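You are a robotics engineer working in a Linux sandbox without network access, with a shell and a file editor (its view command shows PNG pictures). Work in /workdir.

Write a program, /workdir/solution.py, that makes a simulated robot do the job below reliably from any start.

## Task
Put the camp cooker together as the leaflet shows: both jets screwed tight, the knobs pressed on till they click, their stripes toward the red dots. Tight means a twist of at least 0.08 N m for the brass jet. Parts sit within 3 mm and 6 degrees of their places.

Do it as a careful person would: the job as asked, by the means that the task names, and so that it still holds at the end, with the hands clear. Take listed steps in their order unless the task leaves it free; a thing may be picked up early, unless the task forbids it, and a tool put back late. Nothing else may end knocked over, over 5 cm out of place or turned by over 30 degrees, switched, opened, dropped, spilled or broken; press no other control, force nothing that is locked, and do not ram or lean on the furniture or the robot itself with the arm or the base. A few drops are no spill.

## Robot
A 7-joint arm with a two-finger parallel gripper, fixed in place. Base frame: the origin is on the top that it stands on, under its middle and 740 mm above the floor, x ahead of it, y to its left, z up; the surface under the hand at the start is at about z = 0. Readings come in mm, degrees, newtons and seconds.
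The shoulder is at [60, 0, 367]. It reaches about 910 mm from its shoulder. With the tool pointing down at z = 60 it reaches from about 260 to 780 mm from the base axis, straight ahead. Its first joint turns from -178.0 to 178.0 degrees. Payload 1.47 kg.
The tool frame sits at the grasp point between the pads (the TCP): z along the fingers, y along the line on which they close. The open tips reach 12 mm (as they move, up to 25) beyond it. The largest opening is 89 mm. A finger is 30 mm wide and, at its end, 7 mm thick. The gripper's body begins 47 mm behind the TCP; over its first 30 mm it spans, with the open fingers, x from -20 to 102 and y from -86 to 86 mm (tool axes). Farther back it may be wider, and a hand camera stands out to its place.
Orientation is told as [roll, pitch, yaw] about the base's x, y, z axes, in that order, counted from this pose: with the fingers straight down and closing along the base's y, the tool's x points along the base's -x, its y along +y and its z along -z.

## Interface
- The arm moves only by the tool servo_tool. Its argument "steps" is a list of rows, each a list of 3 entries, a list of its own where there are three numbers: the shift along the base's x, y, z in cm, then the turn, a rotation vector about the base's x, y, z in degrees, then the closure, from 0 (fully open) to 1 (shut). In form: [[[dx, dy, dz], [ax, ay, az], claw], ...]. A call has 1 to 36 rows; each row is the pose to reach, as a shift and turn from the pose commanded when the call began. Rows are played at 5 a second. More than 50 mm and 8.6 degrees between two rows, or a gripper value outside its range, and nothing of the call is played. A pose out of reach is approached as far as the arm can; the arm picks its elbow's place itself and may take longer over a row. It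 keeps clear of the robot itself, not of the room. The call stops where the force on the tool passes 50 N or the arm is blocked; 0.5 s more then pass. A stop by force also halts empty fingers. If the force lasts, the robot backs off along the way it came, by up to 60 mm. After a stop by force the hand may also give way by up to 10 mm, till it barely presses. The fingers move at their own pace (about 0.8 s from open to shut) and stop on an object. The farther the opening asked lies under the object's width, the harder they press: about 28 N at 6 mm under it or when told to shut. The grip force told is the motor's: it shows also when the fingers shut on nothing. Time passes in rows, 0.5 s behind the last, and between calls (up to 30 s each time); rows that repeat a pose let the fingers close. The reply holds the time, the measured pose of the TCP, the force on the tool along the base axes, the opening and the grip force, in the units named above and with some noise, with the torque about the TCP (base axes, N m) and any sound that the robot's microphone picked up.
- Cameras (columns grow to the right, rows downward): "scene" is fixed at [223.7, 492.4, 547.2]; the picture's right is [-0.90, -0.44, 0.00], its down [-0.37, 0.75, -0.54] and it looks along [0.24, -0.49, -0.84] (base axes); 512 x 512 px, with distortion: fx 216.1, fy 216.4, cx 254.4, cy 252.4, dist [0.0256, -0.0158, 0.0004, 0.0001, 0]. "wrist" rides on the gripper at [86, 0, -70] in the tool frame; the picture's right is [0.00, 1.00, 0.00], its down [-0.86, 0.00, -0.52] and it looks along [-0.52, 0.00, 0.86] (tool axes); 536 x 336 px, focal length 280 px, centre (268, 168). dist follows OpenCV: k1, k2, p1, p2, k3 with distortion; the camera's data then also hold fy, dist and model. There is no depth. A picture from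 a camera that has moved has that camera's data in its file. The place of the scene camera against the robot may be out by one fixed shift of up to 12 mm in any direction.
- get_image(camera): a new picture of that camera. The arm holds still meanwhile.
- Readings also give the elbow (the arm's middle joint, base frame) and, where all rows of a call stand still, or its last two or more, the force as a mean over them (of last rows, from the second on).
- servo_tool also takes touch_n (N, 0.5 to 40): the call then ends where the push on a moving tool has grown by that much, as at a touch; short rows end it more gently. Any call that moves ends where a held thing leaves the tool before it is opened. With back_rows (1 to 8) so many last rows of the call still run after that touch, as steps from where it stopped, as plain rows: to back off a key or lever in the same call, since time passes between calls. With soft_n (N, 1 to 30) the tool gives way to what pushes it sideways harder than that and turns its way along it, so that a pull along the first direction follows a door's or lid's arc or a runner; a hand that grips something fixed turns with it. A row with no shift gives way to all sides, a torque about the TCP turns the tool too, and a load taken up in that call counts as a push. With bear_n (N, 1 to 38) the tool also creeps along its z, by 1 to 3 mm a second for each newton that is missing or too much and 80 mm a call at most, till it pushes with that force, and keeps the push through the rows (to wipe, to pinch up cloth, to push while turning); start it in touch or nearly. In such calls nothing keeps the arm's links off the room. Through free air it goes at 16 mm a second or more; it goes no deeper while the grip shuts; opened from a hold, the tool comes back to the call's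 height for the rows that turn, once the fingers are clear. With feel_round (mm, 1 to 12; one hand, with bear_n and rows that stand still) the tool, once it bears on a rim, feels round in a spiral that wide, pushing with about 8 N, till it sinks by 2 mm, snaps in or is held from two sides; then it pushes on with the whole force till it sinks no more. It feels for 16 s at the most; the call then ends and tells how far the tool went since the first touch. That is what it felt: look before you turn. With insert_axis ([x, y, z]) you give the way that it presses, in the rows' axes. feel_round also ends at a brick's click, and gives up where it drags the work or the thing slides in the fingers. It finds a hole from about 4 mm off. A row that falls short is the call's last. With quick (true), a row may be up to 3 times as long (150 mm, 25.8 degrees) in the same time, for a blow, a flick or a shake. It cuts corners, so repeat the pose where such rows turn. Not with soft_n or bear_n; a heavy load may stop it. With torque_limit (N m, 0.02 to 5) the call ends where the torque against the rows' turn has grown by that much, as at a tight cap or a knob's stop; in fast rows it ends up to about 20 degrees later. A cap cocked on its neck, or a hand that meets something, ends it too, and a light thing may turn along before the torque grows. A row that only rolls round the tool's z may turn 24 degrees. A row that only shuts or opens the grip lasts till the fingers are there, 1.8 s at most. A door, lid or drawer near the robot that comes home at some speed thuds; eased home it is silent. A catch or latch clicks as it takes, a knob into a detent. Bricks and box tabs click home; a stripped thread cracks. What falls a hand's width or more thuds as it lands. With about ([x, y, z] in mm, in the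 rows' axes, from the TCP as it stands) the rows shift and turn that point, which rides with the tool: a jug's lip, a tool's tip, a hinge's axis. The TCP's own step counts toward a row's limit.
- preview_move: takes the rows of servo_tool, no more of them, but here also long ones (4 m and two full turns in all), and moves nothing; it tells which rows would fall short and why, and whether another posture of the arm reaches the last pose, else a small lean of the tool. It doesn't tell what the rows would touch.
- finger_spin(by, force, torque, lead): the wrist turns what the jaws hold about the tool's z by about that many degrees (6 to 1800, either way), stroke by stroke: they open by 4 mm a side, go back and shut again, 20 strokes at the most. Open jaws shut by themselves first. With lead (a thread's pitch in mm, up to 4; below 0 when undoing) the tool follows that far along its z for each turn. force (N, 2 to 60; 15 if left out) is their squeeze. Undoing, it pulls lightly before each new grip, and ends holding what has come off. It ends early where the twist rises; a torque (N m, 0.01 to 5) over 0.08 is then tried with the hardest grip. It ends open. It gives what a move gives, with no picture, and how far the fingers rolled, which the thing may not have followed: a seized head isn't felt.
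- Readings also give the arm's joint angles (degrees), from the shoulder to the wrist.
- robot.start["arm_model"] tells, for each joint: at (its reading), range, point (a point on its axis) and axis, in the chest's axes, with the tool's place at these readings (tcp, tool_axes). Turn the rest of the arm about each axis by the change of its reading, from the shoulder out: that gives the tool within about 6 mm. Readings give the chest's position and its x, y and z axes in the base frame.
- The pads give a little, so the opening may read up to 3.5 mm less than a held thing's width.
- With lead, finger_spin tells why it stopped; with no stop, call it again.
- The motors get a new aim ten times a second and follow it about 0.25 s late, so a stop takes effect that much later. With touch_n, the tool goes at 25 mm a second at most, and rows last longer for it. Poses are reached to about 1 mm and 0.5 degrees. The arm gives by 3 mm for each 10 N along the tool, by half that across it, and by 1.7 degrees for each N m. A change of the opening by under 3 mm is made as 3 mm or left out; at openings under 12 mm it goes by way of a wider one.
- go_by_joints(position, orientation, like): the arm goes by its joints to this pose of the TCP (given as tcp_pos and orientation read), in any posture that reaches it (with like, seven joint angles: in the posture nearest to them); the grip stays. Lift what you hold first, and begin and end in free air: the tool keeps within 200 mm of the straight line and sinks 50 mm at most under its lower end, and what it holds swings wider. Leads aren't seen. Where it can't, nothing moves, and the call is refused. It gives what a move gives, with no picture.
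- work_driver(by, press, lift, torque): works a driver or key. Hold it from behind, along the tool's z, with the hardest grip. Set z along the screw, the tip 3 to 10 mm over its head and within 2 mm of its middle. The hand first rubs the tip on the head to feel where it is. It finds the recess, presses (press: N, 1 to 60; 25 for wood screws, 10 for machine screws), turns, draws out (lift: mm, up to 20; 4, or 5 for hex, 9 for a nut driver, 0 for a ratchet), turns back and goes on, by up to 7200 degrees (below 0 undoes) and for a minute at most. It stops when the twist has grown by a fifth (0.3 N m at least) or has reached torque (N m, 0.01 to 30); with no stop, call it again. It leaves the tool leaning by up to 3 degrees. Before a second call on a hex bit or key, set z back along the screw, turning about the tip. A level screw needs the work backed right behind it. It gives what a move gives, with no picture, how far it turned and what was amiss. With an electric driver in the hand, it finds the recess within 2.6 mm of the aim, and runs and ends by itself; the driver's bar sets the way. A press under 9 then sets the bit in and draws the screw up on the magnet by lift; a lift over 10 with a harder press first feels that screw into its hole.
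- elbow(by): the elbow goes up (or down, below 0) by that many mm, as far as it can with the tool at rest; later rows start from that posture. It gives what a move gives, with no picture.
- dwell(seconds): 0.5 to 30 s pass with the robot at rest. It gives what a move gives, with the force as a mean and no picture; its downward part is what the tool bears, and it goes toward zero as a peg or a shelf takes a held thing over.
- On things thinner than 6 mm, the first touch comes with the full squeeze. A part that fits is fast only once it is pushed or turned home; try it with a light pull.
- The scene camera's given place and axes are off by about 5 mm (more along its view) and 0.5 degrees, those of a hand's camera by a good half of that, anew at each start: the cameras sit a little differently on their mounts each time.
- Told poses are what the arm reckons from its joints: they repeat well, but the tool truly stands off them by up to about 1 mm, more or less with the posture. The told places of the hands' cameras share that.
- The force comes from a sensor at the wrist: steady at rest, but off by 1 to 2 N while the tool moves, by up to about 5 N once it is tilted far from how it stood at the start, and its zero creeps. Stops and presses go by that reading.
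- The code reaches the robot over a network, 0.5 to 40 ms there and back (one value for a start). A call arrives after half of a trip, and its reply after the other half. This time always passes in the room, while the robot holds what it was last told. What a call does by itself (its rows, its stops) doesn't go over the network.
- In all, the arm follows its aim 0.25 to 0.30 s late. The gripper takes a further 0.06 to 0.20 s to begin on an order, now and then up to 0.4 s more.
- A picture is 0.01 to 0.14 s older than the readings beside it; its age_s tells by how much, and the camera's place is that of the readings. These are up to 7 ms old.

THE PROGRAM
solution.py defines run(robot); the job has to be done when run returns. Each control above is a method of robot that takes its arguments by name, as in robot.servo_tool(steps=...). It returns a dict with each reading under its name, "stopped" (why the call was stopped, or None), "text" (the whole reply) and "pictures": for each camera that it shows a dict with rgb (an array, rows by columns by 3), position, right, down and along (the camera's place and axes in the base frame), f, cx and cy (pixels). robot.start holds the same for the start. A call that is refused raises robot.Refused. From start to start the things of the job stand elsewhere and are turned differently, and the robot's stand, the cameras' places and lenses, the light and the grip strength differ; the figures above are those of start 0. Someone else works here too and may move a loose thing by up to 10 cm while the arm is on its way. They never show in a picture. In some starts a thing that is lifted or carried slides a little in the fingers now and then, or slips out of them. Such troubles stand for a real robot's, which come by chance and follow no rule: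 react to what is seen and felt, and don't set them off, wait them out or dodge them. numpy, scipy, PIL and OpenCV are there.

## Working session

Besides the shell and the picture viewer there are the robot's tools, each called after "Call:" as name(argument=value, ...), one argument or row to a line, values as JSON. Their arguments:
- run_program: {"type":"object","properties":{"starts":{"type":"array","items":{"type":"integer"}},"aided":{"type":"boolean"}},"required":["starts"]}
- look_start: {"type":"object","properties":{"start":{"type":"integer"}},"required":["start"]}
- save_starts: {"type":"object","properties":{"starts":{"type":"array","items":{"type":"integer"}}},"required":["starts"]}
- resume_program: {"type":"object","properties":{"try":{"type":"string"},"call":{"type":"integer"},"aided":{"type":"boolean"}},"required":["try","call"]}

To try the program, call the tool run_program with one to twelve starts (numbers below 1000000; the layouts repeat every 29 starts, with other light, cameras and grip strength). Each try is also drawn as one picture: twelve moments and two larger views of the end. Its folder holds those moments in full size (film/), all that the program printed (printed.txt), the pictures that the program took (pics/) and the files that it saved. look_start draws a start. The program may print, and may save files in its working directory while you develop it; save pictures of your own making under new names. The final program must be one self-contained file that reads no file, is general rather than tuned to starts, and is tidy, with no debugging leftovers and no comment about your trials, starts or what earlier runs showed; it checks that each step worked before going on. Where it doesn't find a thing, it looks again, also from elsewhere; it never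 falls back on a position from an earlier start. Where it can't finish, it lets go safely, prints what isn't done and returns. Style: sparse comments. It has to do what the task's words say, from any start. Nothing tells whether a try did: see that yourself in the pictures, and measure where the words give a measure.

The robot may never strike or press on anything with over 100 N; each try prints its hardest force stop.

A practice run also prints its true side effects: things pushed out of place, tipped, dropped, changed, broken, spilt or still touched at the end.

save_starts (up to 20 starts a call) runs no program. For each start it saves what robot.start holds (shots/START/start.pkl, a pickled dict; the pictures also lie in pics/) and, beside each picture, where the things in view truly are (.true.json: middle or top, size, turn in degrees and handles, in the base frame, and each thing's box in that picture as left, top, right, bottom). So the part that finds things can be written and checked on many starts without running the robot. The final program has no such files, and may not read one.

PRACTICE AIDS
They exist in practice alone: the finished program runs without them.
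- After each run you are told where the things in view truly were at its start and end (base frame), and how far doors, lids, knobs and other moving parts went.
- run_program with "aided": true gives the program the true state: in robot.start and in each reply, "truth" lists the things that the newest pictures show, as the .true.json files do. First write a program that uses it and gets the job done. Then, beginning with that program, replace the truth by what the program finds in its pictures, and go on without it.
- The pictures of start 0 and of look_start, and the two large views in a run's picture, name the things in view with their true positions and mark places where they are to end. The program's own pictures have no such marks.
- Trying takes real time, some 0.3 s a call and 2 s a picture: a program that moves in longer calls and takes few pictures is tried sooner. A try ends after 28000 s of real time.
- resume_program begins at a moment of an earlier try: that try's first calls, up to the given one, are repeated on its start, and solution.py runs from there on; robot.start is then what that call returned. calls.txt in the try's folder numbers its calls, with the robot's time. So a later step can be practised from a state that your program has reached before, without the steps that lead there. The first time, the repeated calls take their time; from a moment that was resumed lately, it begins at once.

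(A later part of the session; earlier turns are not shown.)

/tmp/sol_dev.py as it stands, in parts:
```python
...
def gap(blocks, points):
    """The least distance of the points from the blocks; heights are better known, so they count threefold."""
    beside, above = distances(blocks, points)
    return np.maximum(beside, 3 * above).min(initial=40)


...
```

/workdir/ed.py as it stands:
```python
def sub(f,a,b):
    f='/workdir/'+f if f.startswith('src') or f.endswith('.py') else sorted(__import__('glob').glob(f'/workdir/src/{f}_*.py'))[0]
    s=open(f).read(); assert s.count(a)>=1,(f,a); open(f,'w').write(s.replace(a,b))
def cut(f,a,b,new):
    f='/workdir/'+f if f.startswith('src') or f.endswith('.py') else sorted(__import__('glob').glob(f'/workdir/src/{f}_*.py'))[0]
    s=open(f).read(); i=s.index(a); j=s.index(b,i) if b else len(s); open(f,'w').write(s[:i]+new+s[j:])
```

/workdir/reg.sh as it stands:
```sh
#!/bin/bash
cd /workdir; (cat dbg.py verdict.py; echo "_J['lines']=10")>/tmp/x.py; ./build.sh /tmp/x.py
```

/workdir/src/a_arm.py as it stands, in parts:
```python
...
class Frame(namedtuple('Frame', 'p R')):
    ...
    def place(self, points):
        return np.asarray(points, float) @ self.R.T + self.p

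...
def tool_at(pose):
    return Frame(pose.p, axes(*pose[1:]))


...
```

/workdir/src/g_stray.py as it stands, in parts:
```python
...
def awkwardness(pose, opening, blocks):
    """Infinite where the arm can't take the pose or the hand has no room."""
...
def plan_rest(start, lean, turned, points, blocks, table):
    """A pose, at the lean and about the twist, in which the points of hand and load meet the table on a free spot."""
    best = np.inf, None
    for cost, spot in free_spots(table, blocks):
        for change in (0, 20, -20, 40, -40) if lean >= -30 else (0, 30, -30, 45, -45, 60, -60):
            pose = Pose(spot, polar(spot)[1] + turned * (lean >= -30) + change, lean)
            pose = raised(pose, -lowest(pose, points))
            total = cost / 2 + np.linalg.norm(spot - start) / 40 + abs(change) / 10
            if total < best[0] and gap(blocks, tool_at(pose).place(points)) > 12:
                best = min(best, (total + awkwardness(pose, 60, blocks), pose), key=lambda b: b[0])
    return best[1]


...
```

Call:
resume_program(
  try="068_start61",
  call=155,
  aided=true,
)

```text
start 61: the program ran to its end; ended at 581 s after 91 calls; force stops 0; side effects: none; picture: runs/069_start61/film.png
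truly, at the start (base frame, mm): cooker case middle [377.0, 146.0, 39.0], turned -97.0 degrees; drip dish middle [277.0, 563.0, 7.0], turned -166.0 degrees; large burner ring middle [397.0, -220.0, 17.0], turned -149.0 degrees; large burner cap middle [230.0, -324.0, 8.0], turned -14.0 degrees; pan support middle [70.0, 367.0, 31.0], turned 130.0 degrees; drip dish middle [593.0, -209.0, 7.0], turned 106.0 degrees; small burner ring middle [217.0, -209.0, 17.0], turned 101.0 degrees; small burner cap middle [278.0, -125.0, 8.0], turned -67.0 degrees; pan support middle [460.0, -361.0, 31.0], turned 35.0 degrees; wind shield middle [370.0, 492.0, 49.0], turned -88.0 degrees; wind shield middle [412.0, 493.0, 49.0], turned -88.0 degrees; wind shield middle [454.0, 495.0, 49.0], turned -88.0 degrees; wind shield middle [496.0, 496.0, 49.0], turned -88.0 degrees; gas knob middle [416.0, -83.0, 13.0], turned 5.0 degrees; brass jet middle [371.0, -120.0, 7.0], turned -3.0 degrees; gas knob middle [91.0, -189.0, 13.0], turned -70.0 degrees
truly, at the end (base frame, mm): cooker case middle [376.0, 146.0, 39.0], turned -96.0 degrees; drip dish middle [277.0, 563.0, 7.0], turned -166.0 degrees; large burner ring middle [397.0, -220.0, 17.0], turned -149.0 degrees; large burner cap middle [230.0, -324.0, 8.0], turned -14.0 degrees; pan support middle [68.0, 366.0, 31.0], turned 129.0 degrees; drip dish middle [593.0, -209.0, 7.0], turned 106.0 degrees; small burner ring middle [217.0, -209.0, 17.0], turned 101.0 degrees; small burner cap middle [278.0, -125.0, 8.0], turned -67.0 degrees; pan support middle [460.0, -361.0, 31.0], turned 35.0 degrees; wind shield middle [370.0, 492.0, 49.0], turned -88.0 degrees; wind shield middle [412.0, 493.0, 49.0], turned -88.0 degrees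; wind shield middle [454.0, 495.0, 49.0], turned -88.0 degrees; wind shield middle [496.0, 496.0, 49.0], turned -88.0 degrees; brass jet middle [184.0, 439.0, 7.0], turned 120.0 degrees; gas knob middle [416.0, -83.0, 13.0], turned 5.0 degrees; gas knob middle [91.0, -189.0, 13.0], turned -70.0 degrees
[87 #4 392s] SEEK brass jet 2.09 [244.8 430.9   6.6] tilt 178 [(array([246., 431.,   7.]), 180)]
[87 #4 392s] REGRIP cost 52 [244.  433.2  30.3] tw 43 35 -> -50.0 0
[93 #4 415s] TROUBLE stopped in row 8: the held thing left the tool; the commanded pose is now the measured on
[105 #8 441s] SEEK brass jet 2.07 [241.8 435.5   5.9] tilt 178 [(array([243., 435.,   7.]), 180)]
[105 #8 441s] REGRIP cost 52 [241.6 437.9  30.3] tw 28 35 -> -50.0 0
[136 #12 510s] SEEK brass jet 2.03 [284.6 445.2   8.2] tilt 89 [(array([286., 445.,   8.]), 87)]
[136 #12 510s] REGRIP cost 22 [284.3 444.7  30.3] tw -4 -30 -> 35.0 -110
[165 #16 573s] SEEK brass jet 1.91 [183.4 439.2   6.7] tilt 2 [(array([184., 439.,   7.]), 0)]
END 581.2 todo []
```

```bash
cd /workdir; ./py <<'E'
from ed import *
sub('src/g_stray.py',"""            if total < best[0] and gap(blocks, tool_at(pose).place(points)) > 12:
                best = min(best, (total + awkwardness(pose, 60, blocks), pose), key=lambda b: b[0])""","""            room = gap(blocks, tool_at(pose).place(points)) if total < best[0] else 0
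            if room > 12:
                best = min(best, (total + (40 - room) / 3 + awkwardness(pose, 60, blocks), pose), key=lambda b: b[0])""")
E
time python3 t_rest.py; ./reg.sh
```

```text
0:373,-401 t60 | 1:312,-212 t60 | 2:257,-404 t60 | 3:278,-323 t60 | 4:362,-291 t45 | 5:180,-370 t45 | 6:311,-373 t45 | 7:399,-246 t60 | 8:217,-323 t60 | 9:244,-377 t45 | 10:412,-522 t-30 | 11:171,-342 t60 | 12:180,-370 t45 | 13:171,-342 t-45 | 14:244,-236 t60 | 15:189,-399 t60 | 16:255,-337 t45 | 17:183,-305 t60 | 18:244,-236 t60 | 19:206,-361 t45
real	0m24.409s
user	0m24.340s
sys	0m0.163s
```

Call:
run_program(
  starts=[67,68,69,70,71,72],
  aided=true,
)

```text
start 67: the program ran to its end; ended at 1240 s after 623 calls; force stops 0; side effects: none; picture: runs/070_start67/film.png
truly, at the start (base frame, mm): cooker case middle [286.0, 76.0, 39.0], turned -89.0 degrees; drip dish middle [325.0, 563.0, 7.0], turned 92.0 degrees; large burner ring middle [110.0, -203.0, 17.0], turned -155.0 degrees; large burner cap middle [239.0, -391.0, 8.0], turned -34.0 degrees; pan support middle [136.0, 506.0, 31.0], turned 56.0 degrees; drip dish middle [385.0, -165.0, 7.0], turned -90.0 degrees; small burner ring middle [442.0, 31.0, 17.0], turned 79.0 degrees; small burner cap middle [441.0, -372.0, 8.0], turned -133.0 degrees; pan support middle [528.0, -188.0, 31.0], turned -119.0 degrees; wind shield middle [272.0, 376.0, 49.0], turned -69.0 degrees; wind shield middle [311.0, 391.0, 49.0], turned -69.0 degrees; wind shield middle [350.0, 406.0, 49.0], turned -69.0 degrees; wind shield middle [390.0, 421.0, 49.0], turned -69.0 degrees; gas knob middle [192.0, -229.0, 13.0], turned -42.0 degrees; gas knob middle [249.0, -224.0, 13.0], turned -20.0 degrees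; cooker leaflet middle [586.0, 143.0, 133.0], turned -88.0 degrees
truly, at the end (base frame, mm): cooker case middle [285.0, 76.0, 39.0], turned -89.0 degrees; drip dish middle [296.0, 163.0, 62.0], turned 42.0 degrees; large burner ring middle [296.0, 164.0, 74.0], turned -53.0 degrees; large burner cap middle [296.0, 163.0, 93.0], turned 67.0 degrees; pan support middle [299.0, 4.0, 86.0], turned 1.0 degrees; drip dish middle [299.0, 4.0, 62.0], turned -67.0 degrees; small burner ring middle [298.0, 3.0, 74.0], turned -69.0 degrees; small burner cap middle [298.0, 4.0, 93.0], turned -93.0 degrees; pan support middle [296.0, 163.0, 86.0], turned -89.0 degrees; wind shield middle [291.0, 244.0, 98.0], turned -179.0 degrees; wind shield middle [378.0, 161.0, 98.0], turned -89.0 degrees; wind shield middle [296.0, -77.0, 98.0], turned -179.0 degrees; wind shield middle [381.0, 10.0, 98.0], turned -89.0 degrees; gas knob middle [202.0, 162.0, 70.0], turned -89.0 degrees; gas knob middle [204.0, 2.0, 70.0], turned -89.0 degrees; cooker leaflet middle [586.0, 143.0, 133.0], turned -88.0 degrees
tilts [0, 0, 0, 1]
VERDICT all right
[55 #14 75s] SURVEY 16 of 16 [288.8  83.1   0. ] -89.1 [-0.8 -3.6  4.8 -0.2 -0.   0.   0.  -0.1  0.1] [488. 13
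[229 #31 552s] TROUBLE the large burner ring does not go into its seat
[231 #31 556s] TROUBLE stopped in row 12: the held thing left the tool; the commanded pose is now the measured
[258 #39 608s] SEEK large burner ring 1.56 [428.  266.   23.4] tilt 70 [(array([428., 265.,  25.]), 67)]
[258 #39 608s] REGRIP cost 11 [428.  263.5  45. ] tw -145 15 -> -50.0 -0
[299 #43 687s] SEEK large burner ring 2.02 [ 393.8 -232.6   16.7] tilt 1 [(array([ 394., -233.,   17.]), 0)]
END 1239.9 todo []

start 68: the program ran to its end; ended at 1019 s after 480 calls; force stops 0; side effects: none; picture: runs/070_start68/film.png
truly, at the start (base frame, mm): cooker case middle [335.0, -26.0, 39.0], turned -102.0 degrees; drip dish middle [181.0, 431.0, 7.0], turned -44.0 degrees; large burner ring middle [479.0, -547.0, 17.0], turned -86.0 degrees; large burner cap middle [237.0, -459.0, 8.0], turned 170.0 degrees; pan support middle [177.0, 283.0, 31.0], turned -32.0 degrees; drip dish middle [436.0, -311.0, 7.0], turned -92.0 degrees; small burner ring middle [340.0, -357.0, 17.0], turned -75.0 degrees; small burner cap middle [271.0, -315.0, 8.0], turned -91.0 degrees; pan support middle [151.0, -337.0, 31.0], turned 84.0 degrees; wind shield middle [362.0, 260.0, 49.0], turned -88.0 degrees; wind shield middle [404.0, 262.0, 49.0], turned -88.0 degrees; wind shield middle [446.0, 263.0, 49.0], turned -88.0 degrees; wind shield middle [488.0, 265.0, 49.0], turned -88.0 degrees; gas knob middle [267.0, -550.0, 13.0], turned 84.0 degrees; gas knob middle [536.0, -337.0, 13.0], turned 13.0 degrees; cooker leaflet middle [658.0, -80.0, 133.0], turned -89.0 degrees
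truly, at the end (base frame, mm): cooker case middle [334.0, -26.0, 39.0], turned -102.0 degrees; drip dish middle [364.0, 57.0, 62.0], turned -115.0 degrees; large burner ring middle [364.0, 57.0, 74.0], turned -28.0 degrees; large burner cap middle [364.0, 57.0, 93.0], turned -112.0 degrees; pan support middle [364.0, 57.0, 86.0], turned -102.0 degrees; drip dish middle [331.0, -99.0, 62.0], turned -73.0 degrees; small burner ring middle [332.0, -100.0, 74.0], turned -47.0 degrees; small burner cap middle [332.0, -101.0, 93.0], turned -52.0 degrees; pan support middle [331.0, -99.0, 86.0], turned 168.0 degrees; wind shield middle [377.0, 136.0, 98.0], turned 168.0 degrees; wind shield middle [443.0, 36.0, 98.0], turned -102.0 degrees; wind shield middle [413.0, -112.0, 98.0], turned 78.0 degrees; wind shield middle [312.0, -177.0, 98.0], turned 168.0 degrees; gas knob middle [272.0, 76.0, 70.0], turned -102.0 degrees; gas knob middle [239.0, -80.0, 70.0], turned -102.0 degrees; cooker leaflet middle [658.0, -80.0, 133.0], turned -89.0 degrees
tilts [0, 0, 0, 0]
VERDICT all right
[47 #14 66s] SURVEY 16 of 16 [339.4 -19.8   0. ] -102.0 [ 0.  -0.4 -4.4  0.3 -0.  -0.1  0.   0.1  0.1] [558. -
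[362 #67 817s] TROUBLE the shields are not where they were
[395 #77 850s] SURVEY 2 of 2 [338.7 -19.4   0. ] -101.9 [ 0.  -0.4 -4.4  0.3 -0.  -0.1  0.   0.1  0.1] [562. -
END 1019.0 todo []

start 69: the program ran to its end; ended at 1018 s after 484 calls; force stops 0; side effects: none; picture: runs/070_start69/film.png
truly, at the start (base frame, mm): cooker case middle [298.0, 158.0, 39.0], turned -89.0 degrees; drip dish middle [132.0, 657.0, 7.0], turned 61.0 degrees; large burner ring middle [61.0, -251.0, 17.0], turned 175.0 degrees; large burner cap middle [176.0, -350.0, 8.0], turned 95.0 degrees; pan support middle [175.0, 496.0, 31.0], turned 124.0 degrees; drip dish middle [291.0, -162.0, 7.0], turned -63.0 degrees; small burner ring middle [561.0, -155.0, 17.0], turned 88.0 degrees; small burner cap middle [175.0, -200.0, 8.0], turned -39.0 degrees; pan support middle [436.0, -340.0, 31.0], turned 57.0 degrees; wind shield middle [291.0, 426.0, 49.0], turned -87.0 degrees; wind shield middle [333.0, 428.0, 49.0], turned -87.0 degrees; wind shield middle [375.0, 430.0, 49.0], turned -87.0 degrees; wind shield middle [417.0, 432.0, 49.0], turned -87.0 degrees; gas knob middle [479.0, 116.0, 13.0], turned -47.0 degrees; brass jet middle [443.0, 16.0, 7.0], turned 93.0 degrees; gas knob middle [393.0, -121.0, 13.0], turned -45.0 degrees
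truly, at the end (base frame, mm): cooker case middle [297.0, 158.0, 39.0], turned -89.0 degrees; drip dish middle [308.0, 246.0, 62.0], turned -7.0 degrees; large burner ring middle [308.0, 246.0, 74.0], turned -59.0 degrees; large burner cap middle [308.0, 246.0, 93.0], turned -150.0 degrees; pan support middle [311.0, 85.0, 86.0], turned 91.0 degrees; drip dish middle [310.0, 86.0, 62.0], turned -10.0 degrees; small burner ring middle [311.0, 86.0, 74.0], turned -151.0 degrees; small burner cap middle [311.0, 86.0, 93.0], turned 42.0 degrees; pan support middle [308.0, 245.0, 86.0], turned 91.0 degrees; wind shield middle [394.0, 90.0, 98.0], turned -89.0 degrees; wind shield middle [307.0, 6.0, 98.0], turned -179.0 degrees; wind shield middle [303.0, 326.0, 98.0], turned -179.0 degrees; wind shield middle [390.0, 243.0, 98.0], turned -89.0 degrees; gas knob middle [216.0, 84.0, 70.0], turned -89.0 degrees; gas knob middle [214.0, 244.0, 70.0], turned -89.0 degrees; cooker leaflet middle [624.0, 133.0, 133.0], turned -89.0 degrees
tilts [2, 0, 0, 0]
VERDICT all right
[51 #14 68s] SURVEY 16 of 16 [301.  165.5   0. ] -88.9 [ 0.9  3.9 -4.4  0.1 -0.2 -0.2 -0.  -0.2 -0.3] [528. 12
[305 #55 694s] GAS KNOB [479.5 116.4] cost 15 lean -3 detour r435 b15 t27 r390 b-39 t89
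END 1018.3 todo []

start 70: the program ran to its end; ended at 1026 s after 504 calls; force stops 0; side effects: none; picture: runs/070_start70/film.png
truly, at the start (base frame, mm): cooker case middle [275.0, 126.0, 39.0], turned -90.0 degrees; drip dish middle [141.0, 554.0, 7.0], turned 111.0 degrees; large burner ring middle [378.0, -264.0, 17.0], turned -92.0 degrees; large burner cap middle [203.0, -400.0, 8.0], turned -163.0 degrees; pan support middle [123.0, 392.0, 31.0], turned -116.0 degrees; drip dish middle [391.0, -133.0, 7.0], turned -84.0 degrees; small burner ring middle [293.0, -187.0, 17.0], turned -135.0 degrees; small burner cap middle [211.0, -210.0, 8.0], turned -83.0 degrees; pan support middle [515.0, -340.0, 31.0], turned 149.0 degrees; wind shield middle [302.0, 429.0, 49.0], turned -79.0 degrees; wind shield middle [343.0, 437.0, 49.0], turned -79.0 degrees; wind shield middle [384.0, 445.0, 49.0], turned -79.0 degrees; wind shield middle [425.0, 453.0, 49.0], turned -79.0 degrees; gas knob middle [433.0, 126.0, 13.0], turned 71.0 degrees; gas knob middle [459.0, -30.0, 13.0], turned 111.0 degrees; shield rack middle [362.0, 441.0, 13.0], turned -79.0 degrees
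truly, at the end (base frame, mm): cooker case middle [274.0, 126.0, 39.0], turned -90.0 degrees; drip dish middle [287.0, 52.0, 62.0], turned 30.0 degrees; large burner ring middle [286.0, 212.0, 74.0], turned -12.0 degrees; large burner cap middle [286.0, 213.0, 93.0], turned -53.0 degrees; pan support middle [287.0, 52.0, 86.0], turned 180.0 degrees; drip dish middle [286.0, 213.0, 62.0], turned -45.0 degrees; small burner ring middle [287.0, 53.0, 74.0], turned -85.0 degrees; small burner cap middle [287.0, 53.0, 93.0], turned -23.0 degrees; pan support middle [286.0, 212.0, 86.0], turned -180.0 degrees; wind shield middle [281.0, 291.0, 98.0], turned -180.0 degrees; wind shield middle [369.0, 208.0, 98.0], turned -90.0 degrees; wind shield middle [369.0, 58.0, 98.0], turned -90.0 degrees; wind shield middle [283.0, -27.0, 98.0], turned -180.0 degrees; gas knob middle [192.0, 212.0, 70.0], turned -90.0 degrees; gas knob middle [193.0, 52.0, 70.0], turned -90.0 degrees; cooker leaflet middle [597.0, 125.0, 133.0], turned -89.0 degrees
tilts [1, 2, 0, 0]
VERDICT all right
[55 #14 69s] SURVEY 16 of 16 [277.8 133.    0. ] -89.8 [ 5.6  0.6 -2.6  0.1 -0.2 -0.1 -0.  -0.1 -0. ] [498. 13
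[327 #55 697s] GAS KNOB [459.1 -30.7] cost 29 lean -15 detour r402 b-4 t23 r390 b-40 t-89
END 1025.8 todo []

start 71: the program ran to its end; ended at 1307 s after 658 calls; force stops 0; side effects: none; picture: runs/070_start71/film.png
truly, at the start (base frame, mm): cooker case middle [362.0, 174.0, 39.0], turned -88.0 degrees; drip dish middle [440.0, 645.0, 7.0], turned -94.0 degrees; large burner ring middle [324.0, -206.0, 17.0], turned 3.0 degrees; large burner cap middle [136.0, -348.0, 8.0], turned 175.0 degrees; pan support middle [120.0, 331.0, 31.0], turned -53.0 degrees; drip dish middle [434.0, -105.0, 7.0], turned -90.0 degrees; small burner ring middle [151.0, -168.0, 17.0], turned 166.0 degrees; small burner cap middle [426.0, -335.0, 8.0], turned -9.0 degrees; pan support middle [466.0, -228.0, 31.0], turned -102.0 degrees; wind shield middle [283.0, 486.0, 49.0], turned -108.0 degrees; wind shield middle [323.0, 473.0, 49.0], turned -108.0 degrees; wind shield middle [363.0, 460.0, 49.0], turned -108.0 degrees; wind shield middle [403.0, 447.0, 49.0], turned -108.0 degrees; gas knob middle [554.0, -88.0, 13.0], turned -108.0 degrees; gas knob middle [281.0, -89.0, 13.0], turned -13.0 degrees; cooker leaflet middle [634.0, 239.0, 133.0], turned -81.0 degrees
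truly, at the end (base frame, mm): cooker case middle [362.0, 174.0, 39.0], turned -88.0 degrees; drip dish middle [377.0, 102.0, 62.0], turned -105.0 degrees; large burner ring middle [372.0, 262.0, 74.0], turned 84.0 degrees; large burner cap middle [372.0, 262.0, 93.0], turned -59.0 degrees; pan support middle [376.0, 102.0, 86.0], turned -88.0 degrees; drip dish middle [372.0, 261.0, 62.0], turned -44.0 degrees; small burner ring middle [376.0, 102.0, 74.0], turned 63.0 degrees; small burner cap middle [376.0, 102.0, 93.0], turned 51.0 degrees; pan support middle [372.0, 261.0, 86.0], turned -88.0 degrees; wind shield middle [459.0, 108.0, 98.0], turned -88.0 degrees; wind shield middle [374.0, 20.0, 98.0], turned -178.0 degrees; wind shield middle [454.0, 260.0, 98.0], turned -88.0 degrees; wind shield middle [366.0, 343.0, 98.0], turned -178.0 degrees; gas knob middle [278.0, 259.0, 70.0], turned -88.0 degrees; gas knob middle [282.0, 99.0, 70.0], turned -88.0 degrees; cooker leaflet middle [634.0, 239.0, 133.0], turned -81.0 degrees
tilts [1, 2, 0, 2]
VERDICT all right
[49 #14 64s] SURVEY 16 of 16 [365.5 181.    0. ] -88.6 [ 0.6 -1.5  0.7 -0.  -0.  -0.  -0.1 -0.1  0. ] [538. 22
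[186 #34 489s] TROUBLE stopped in row 11: the held thing left the tool; the commanded pose is now the measured
[227 #42 547s] SEEK small burner ring 1.64 [ 174.6 -148.5   17.6] tilt 180 []
[227 #42 547s] REGRIP cost 37 [ 175.6 -149.7   29. ] tw 2 35 -> -50.0 0
[235 #42 570s] TROUBLE the small burner ring was not gripped
[281 #50 639s] SEEK small burner ring 1.67 [175.9 -61.1  17.8] tilt 180 [(array([175., -61.,  17.]), 180)]
[281 #50 639s] REGRIP cost 37 [177.5 -60.9  29. ] tw 32 35 -> -50.0 0
[318 #54 716s] SEEK small burner ring 1.53 [ 317.8 -256.9   22. ] tilt 82 [(array([ 318., -256.,   22.]), 82)]
[318 #54 716s] REGRIP cost 3 [ 322.3 -274.5   36.7] tw -29 35 -> -46.933502581352386 0
[348 #58 779s] SEEK small burner ring 1.99 [ 333.9 -294.1   17.6] tilt 1 [(array([ 334., -293.,   17.]), 0)]
END 1306.5 todo []

start 72: the program ran to its end; ended at 1079 s after 507 calls; force stops 0; side effects: none; picture: runs/070_start72/film.png
truly, at the start (base frame, mm): cooker case middle [301.0, 33.0, 39.0], turned -95.0 degrees; drip dish middle [325.0, 458.0, 7.0], turned 42.0 degrees; large burner ring middle [355.0, -385.0, 17.0], turned -101.0 degrees; large burner cap middle [228.0, -435.0, 8.0], turned 36.0 degrees; pan support middle [188.0, 458.0, 31.0], turned -9.0 degrees; drip dish middle [452.0, -246.0, 7.0], turned 1.0 degrees; small burner ring middle [566.0, -371.0, 17.0], turned 1.0 degrees; small burner cap middle [263.0, -351.0, 8.0], turned -82.0 degrees; pan support middle [467.0, -376.0, 31.0], turned -89.0 degrees; wind shield middle [333.0, 310.0, 49.0], turned -90.0 degrees; wind shield middle [375.0, 310.0, 49.0], turned -90.0 degrees; wind shield middle [417.0, 310.0, 49.0], turned -90.0 degrees; wind shield middle [459.0,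 310.0, 49.0], turned -90.0 degrees; brass jet middle [310.0, -269.0, 7.0], turned -85.0 degrees; gas knob middle [477.0, -485.0, 13.0], turned 101.0 degrees; brass jet middle [348.0, -242.0, 7.0], turned -69.0 degrees
truly, at the end (base frame, mm): cooker case middle [301.0, 33.0, 39.0], turned -95.0 degrees; drip dish middle [306.0, -41.0, 62.0], turned -32.0 degrees; large burner ring middle [320.0, 119.0, 74.0], turned -26.0 degrees; large burner cap middle [320.0, 119.0, 93.0], turned 128.0 degrees; pan support middle [320.0, 119.0, 86.0], turned -95.0 degrees; drip dish middle [321.0, 119.0, 62.0], turned 46.0 degrees; small burner ring middle [306.0, -41.0, 74.0], turned 38.0 degrees; small burner cap middle [306.0, -41.0, 93.0], turned -27.0 degrees; pan support middle [307.0, -41.0, 86.0], turned -95.0 degrees; wind shield middle [322.0, 199.0, 98.0], turned 175.0 degrees; wind shield middle [401.0, 109.0, 98.0], turned -95.0 degrees; wind shield middle [388.0, -44.0, 98.0], turned 85.0 degrees; wind shield middle [296.0, -118.0, 98.0], turned 175.0 degrees; gas knob middle [226.0, 127.0, 70.0], turned -95.0 degrees; gas knob middle [213.0, -33.0, 70.0], turned -94.0 degrees; cooker leaflet middle [657.0, -31.0, 133.0], turned -97.0 degrees
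tilts [0, 0, 0, 3]
VERDICT all right
[52 #14 70s] SURVEY 16 of 16 [304.2  40.    0. ] -94.9 [ 2.4 -2.   0.8  0.1 -0.1  0.2  0.1 -0.1  0.3] [558. -1
[178 #34 499s] TROUBLE stopped in row 5: the held thing left the tool; the commanded pose is now the measured 
[194 #38 527s] SEEK small burner ring 1.96 [ 569.2 -368.3   17.4] tilt 1 [(array([ 569., -369.,   17.]), 0)]
[326 #61 741s] GAS KNOB [496.6 -43.9] cost 16 lean 0 detour r438 b-5 t-76 r389 b-40 t-30
END 1078.8 todo []
```

```bash
cd /workdir && cat build.sh reg.sh && wc -l src/*.py && ls
```

```text
#!/bin/bash
# usage: build.sh [extra.py]  -> solution.py
cd /workdir; cat src/[a-z]_*.py $1 > solution.py; python3 -c "import solution"
#!/bin/bash
cd /workdir; (cat dbg.py verdict.py; echo "_J['lines']=10")>/tmp/x.py; ./build.sh /tmp/x.py
  238 src/a_arm.py
  157 src/b_view.py
   95 src/c_shapes.py
   61 src/d_case.py
  115 src/e_parts.py
  111 src/f_find.py
  145 src/f_stray.py
  181 src/g_room.py
  107 src/g_stray.py
  615 src/h_job.py
 1825 total
_tmp.py
base.py
build.sh
cal.pkl
dbg.py
dev.py
drill0.py
drill1.py
drill2.py
drops.py
ed.py
exp1.py
geo1.py
geo2.py
geo3.py
ik.py
kin.py
pics
py
reg.sh
resume.sh
runs
shots
show.py
solution.py
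src
src_bak1
src_bak2
src_bak3
src_v1
start0
t_cal.py
t_cal2.py
t_cal3.py
t_case.py
t_find.py
t_fing.py
t_fuse.py
t_jet.py
t_lean.py
t_plan.py
t_plate.py
t_rest.py
t_route.py
t_stray.py
t_tab.py
tools_mont.py
truth.pkl
v
verdict.py
vis0.py
x1.py
x2.py
x3.py
x4.py
x5.py
x6.py
x7.py
x8.py
x9.py
xbase.py
xflat.py
xj.py
xk.py
```

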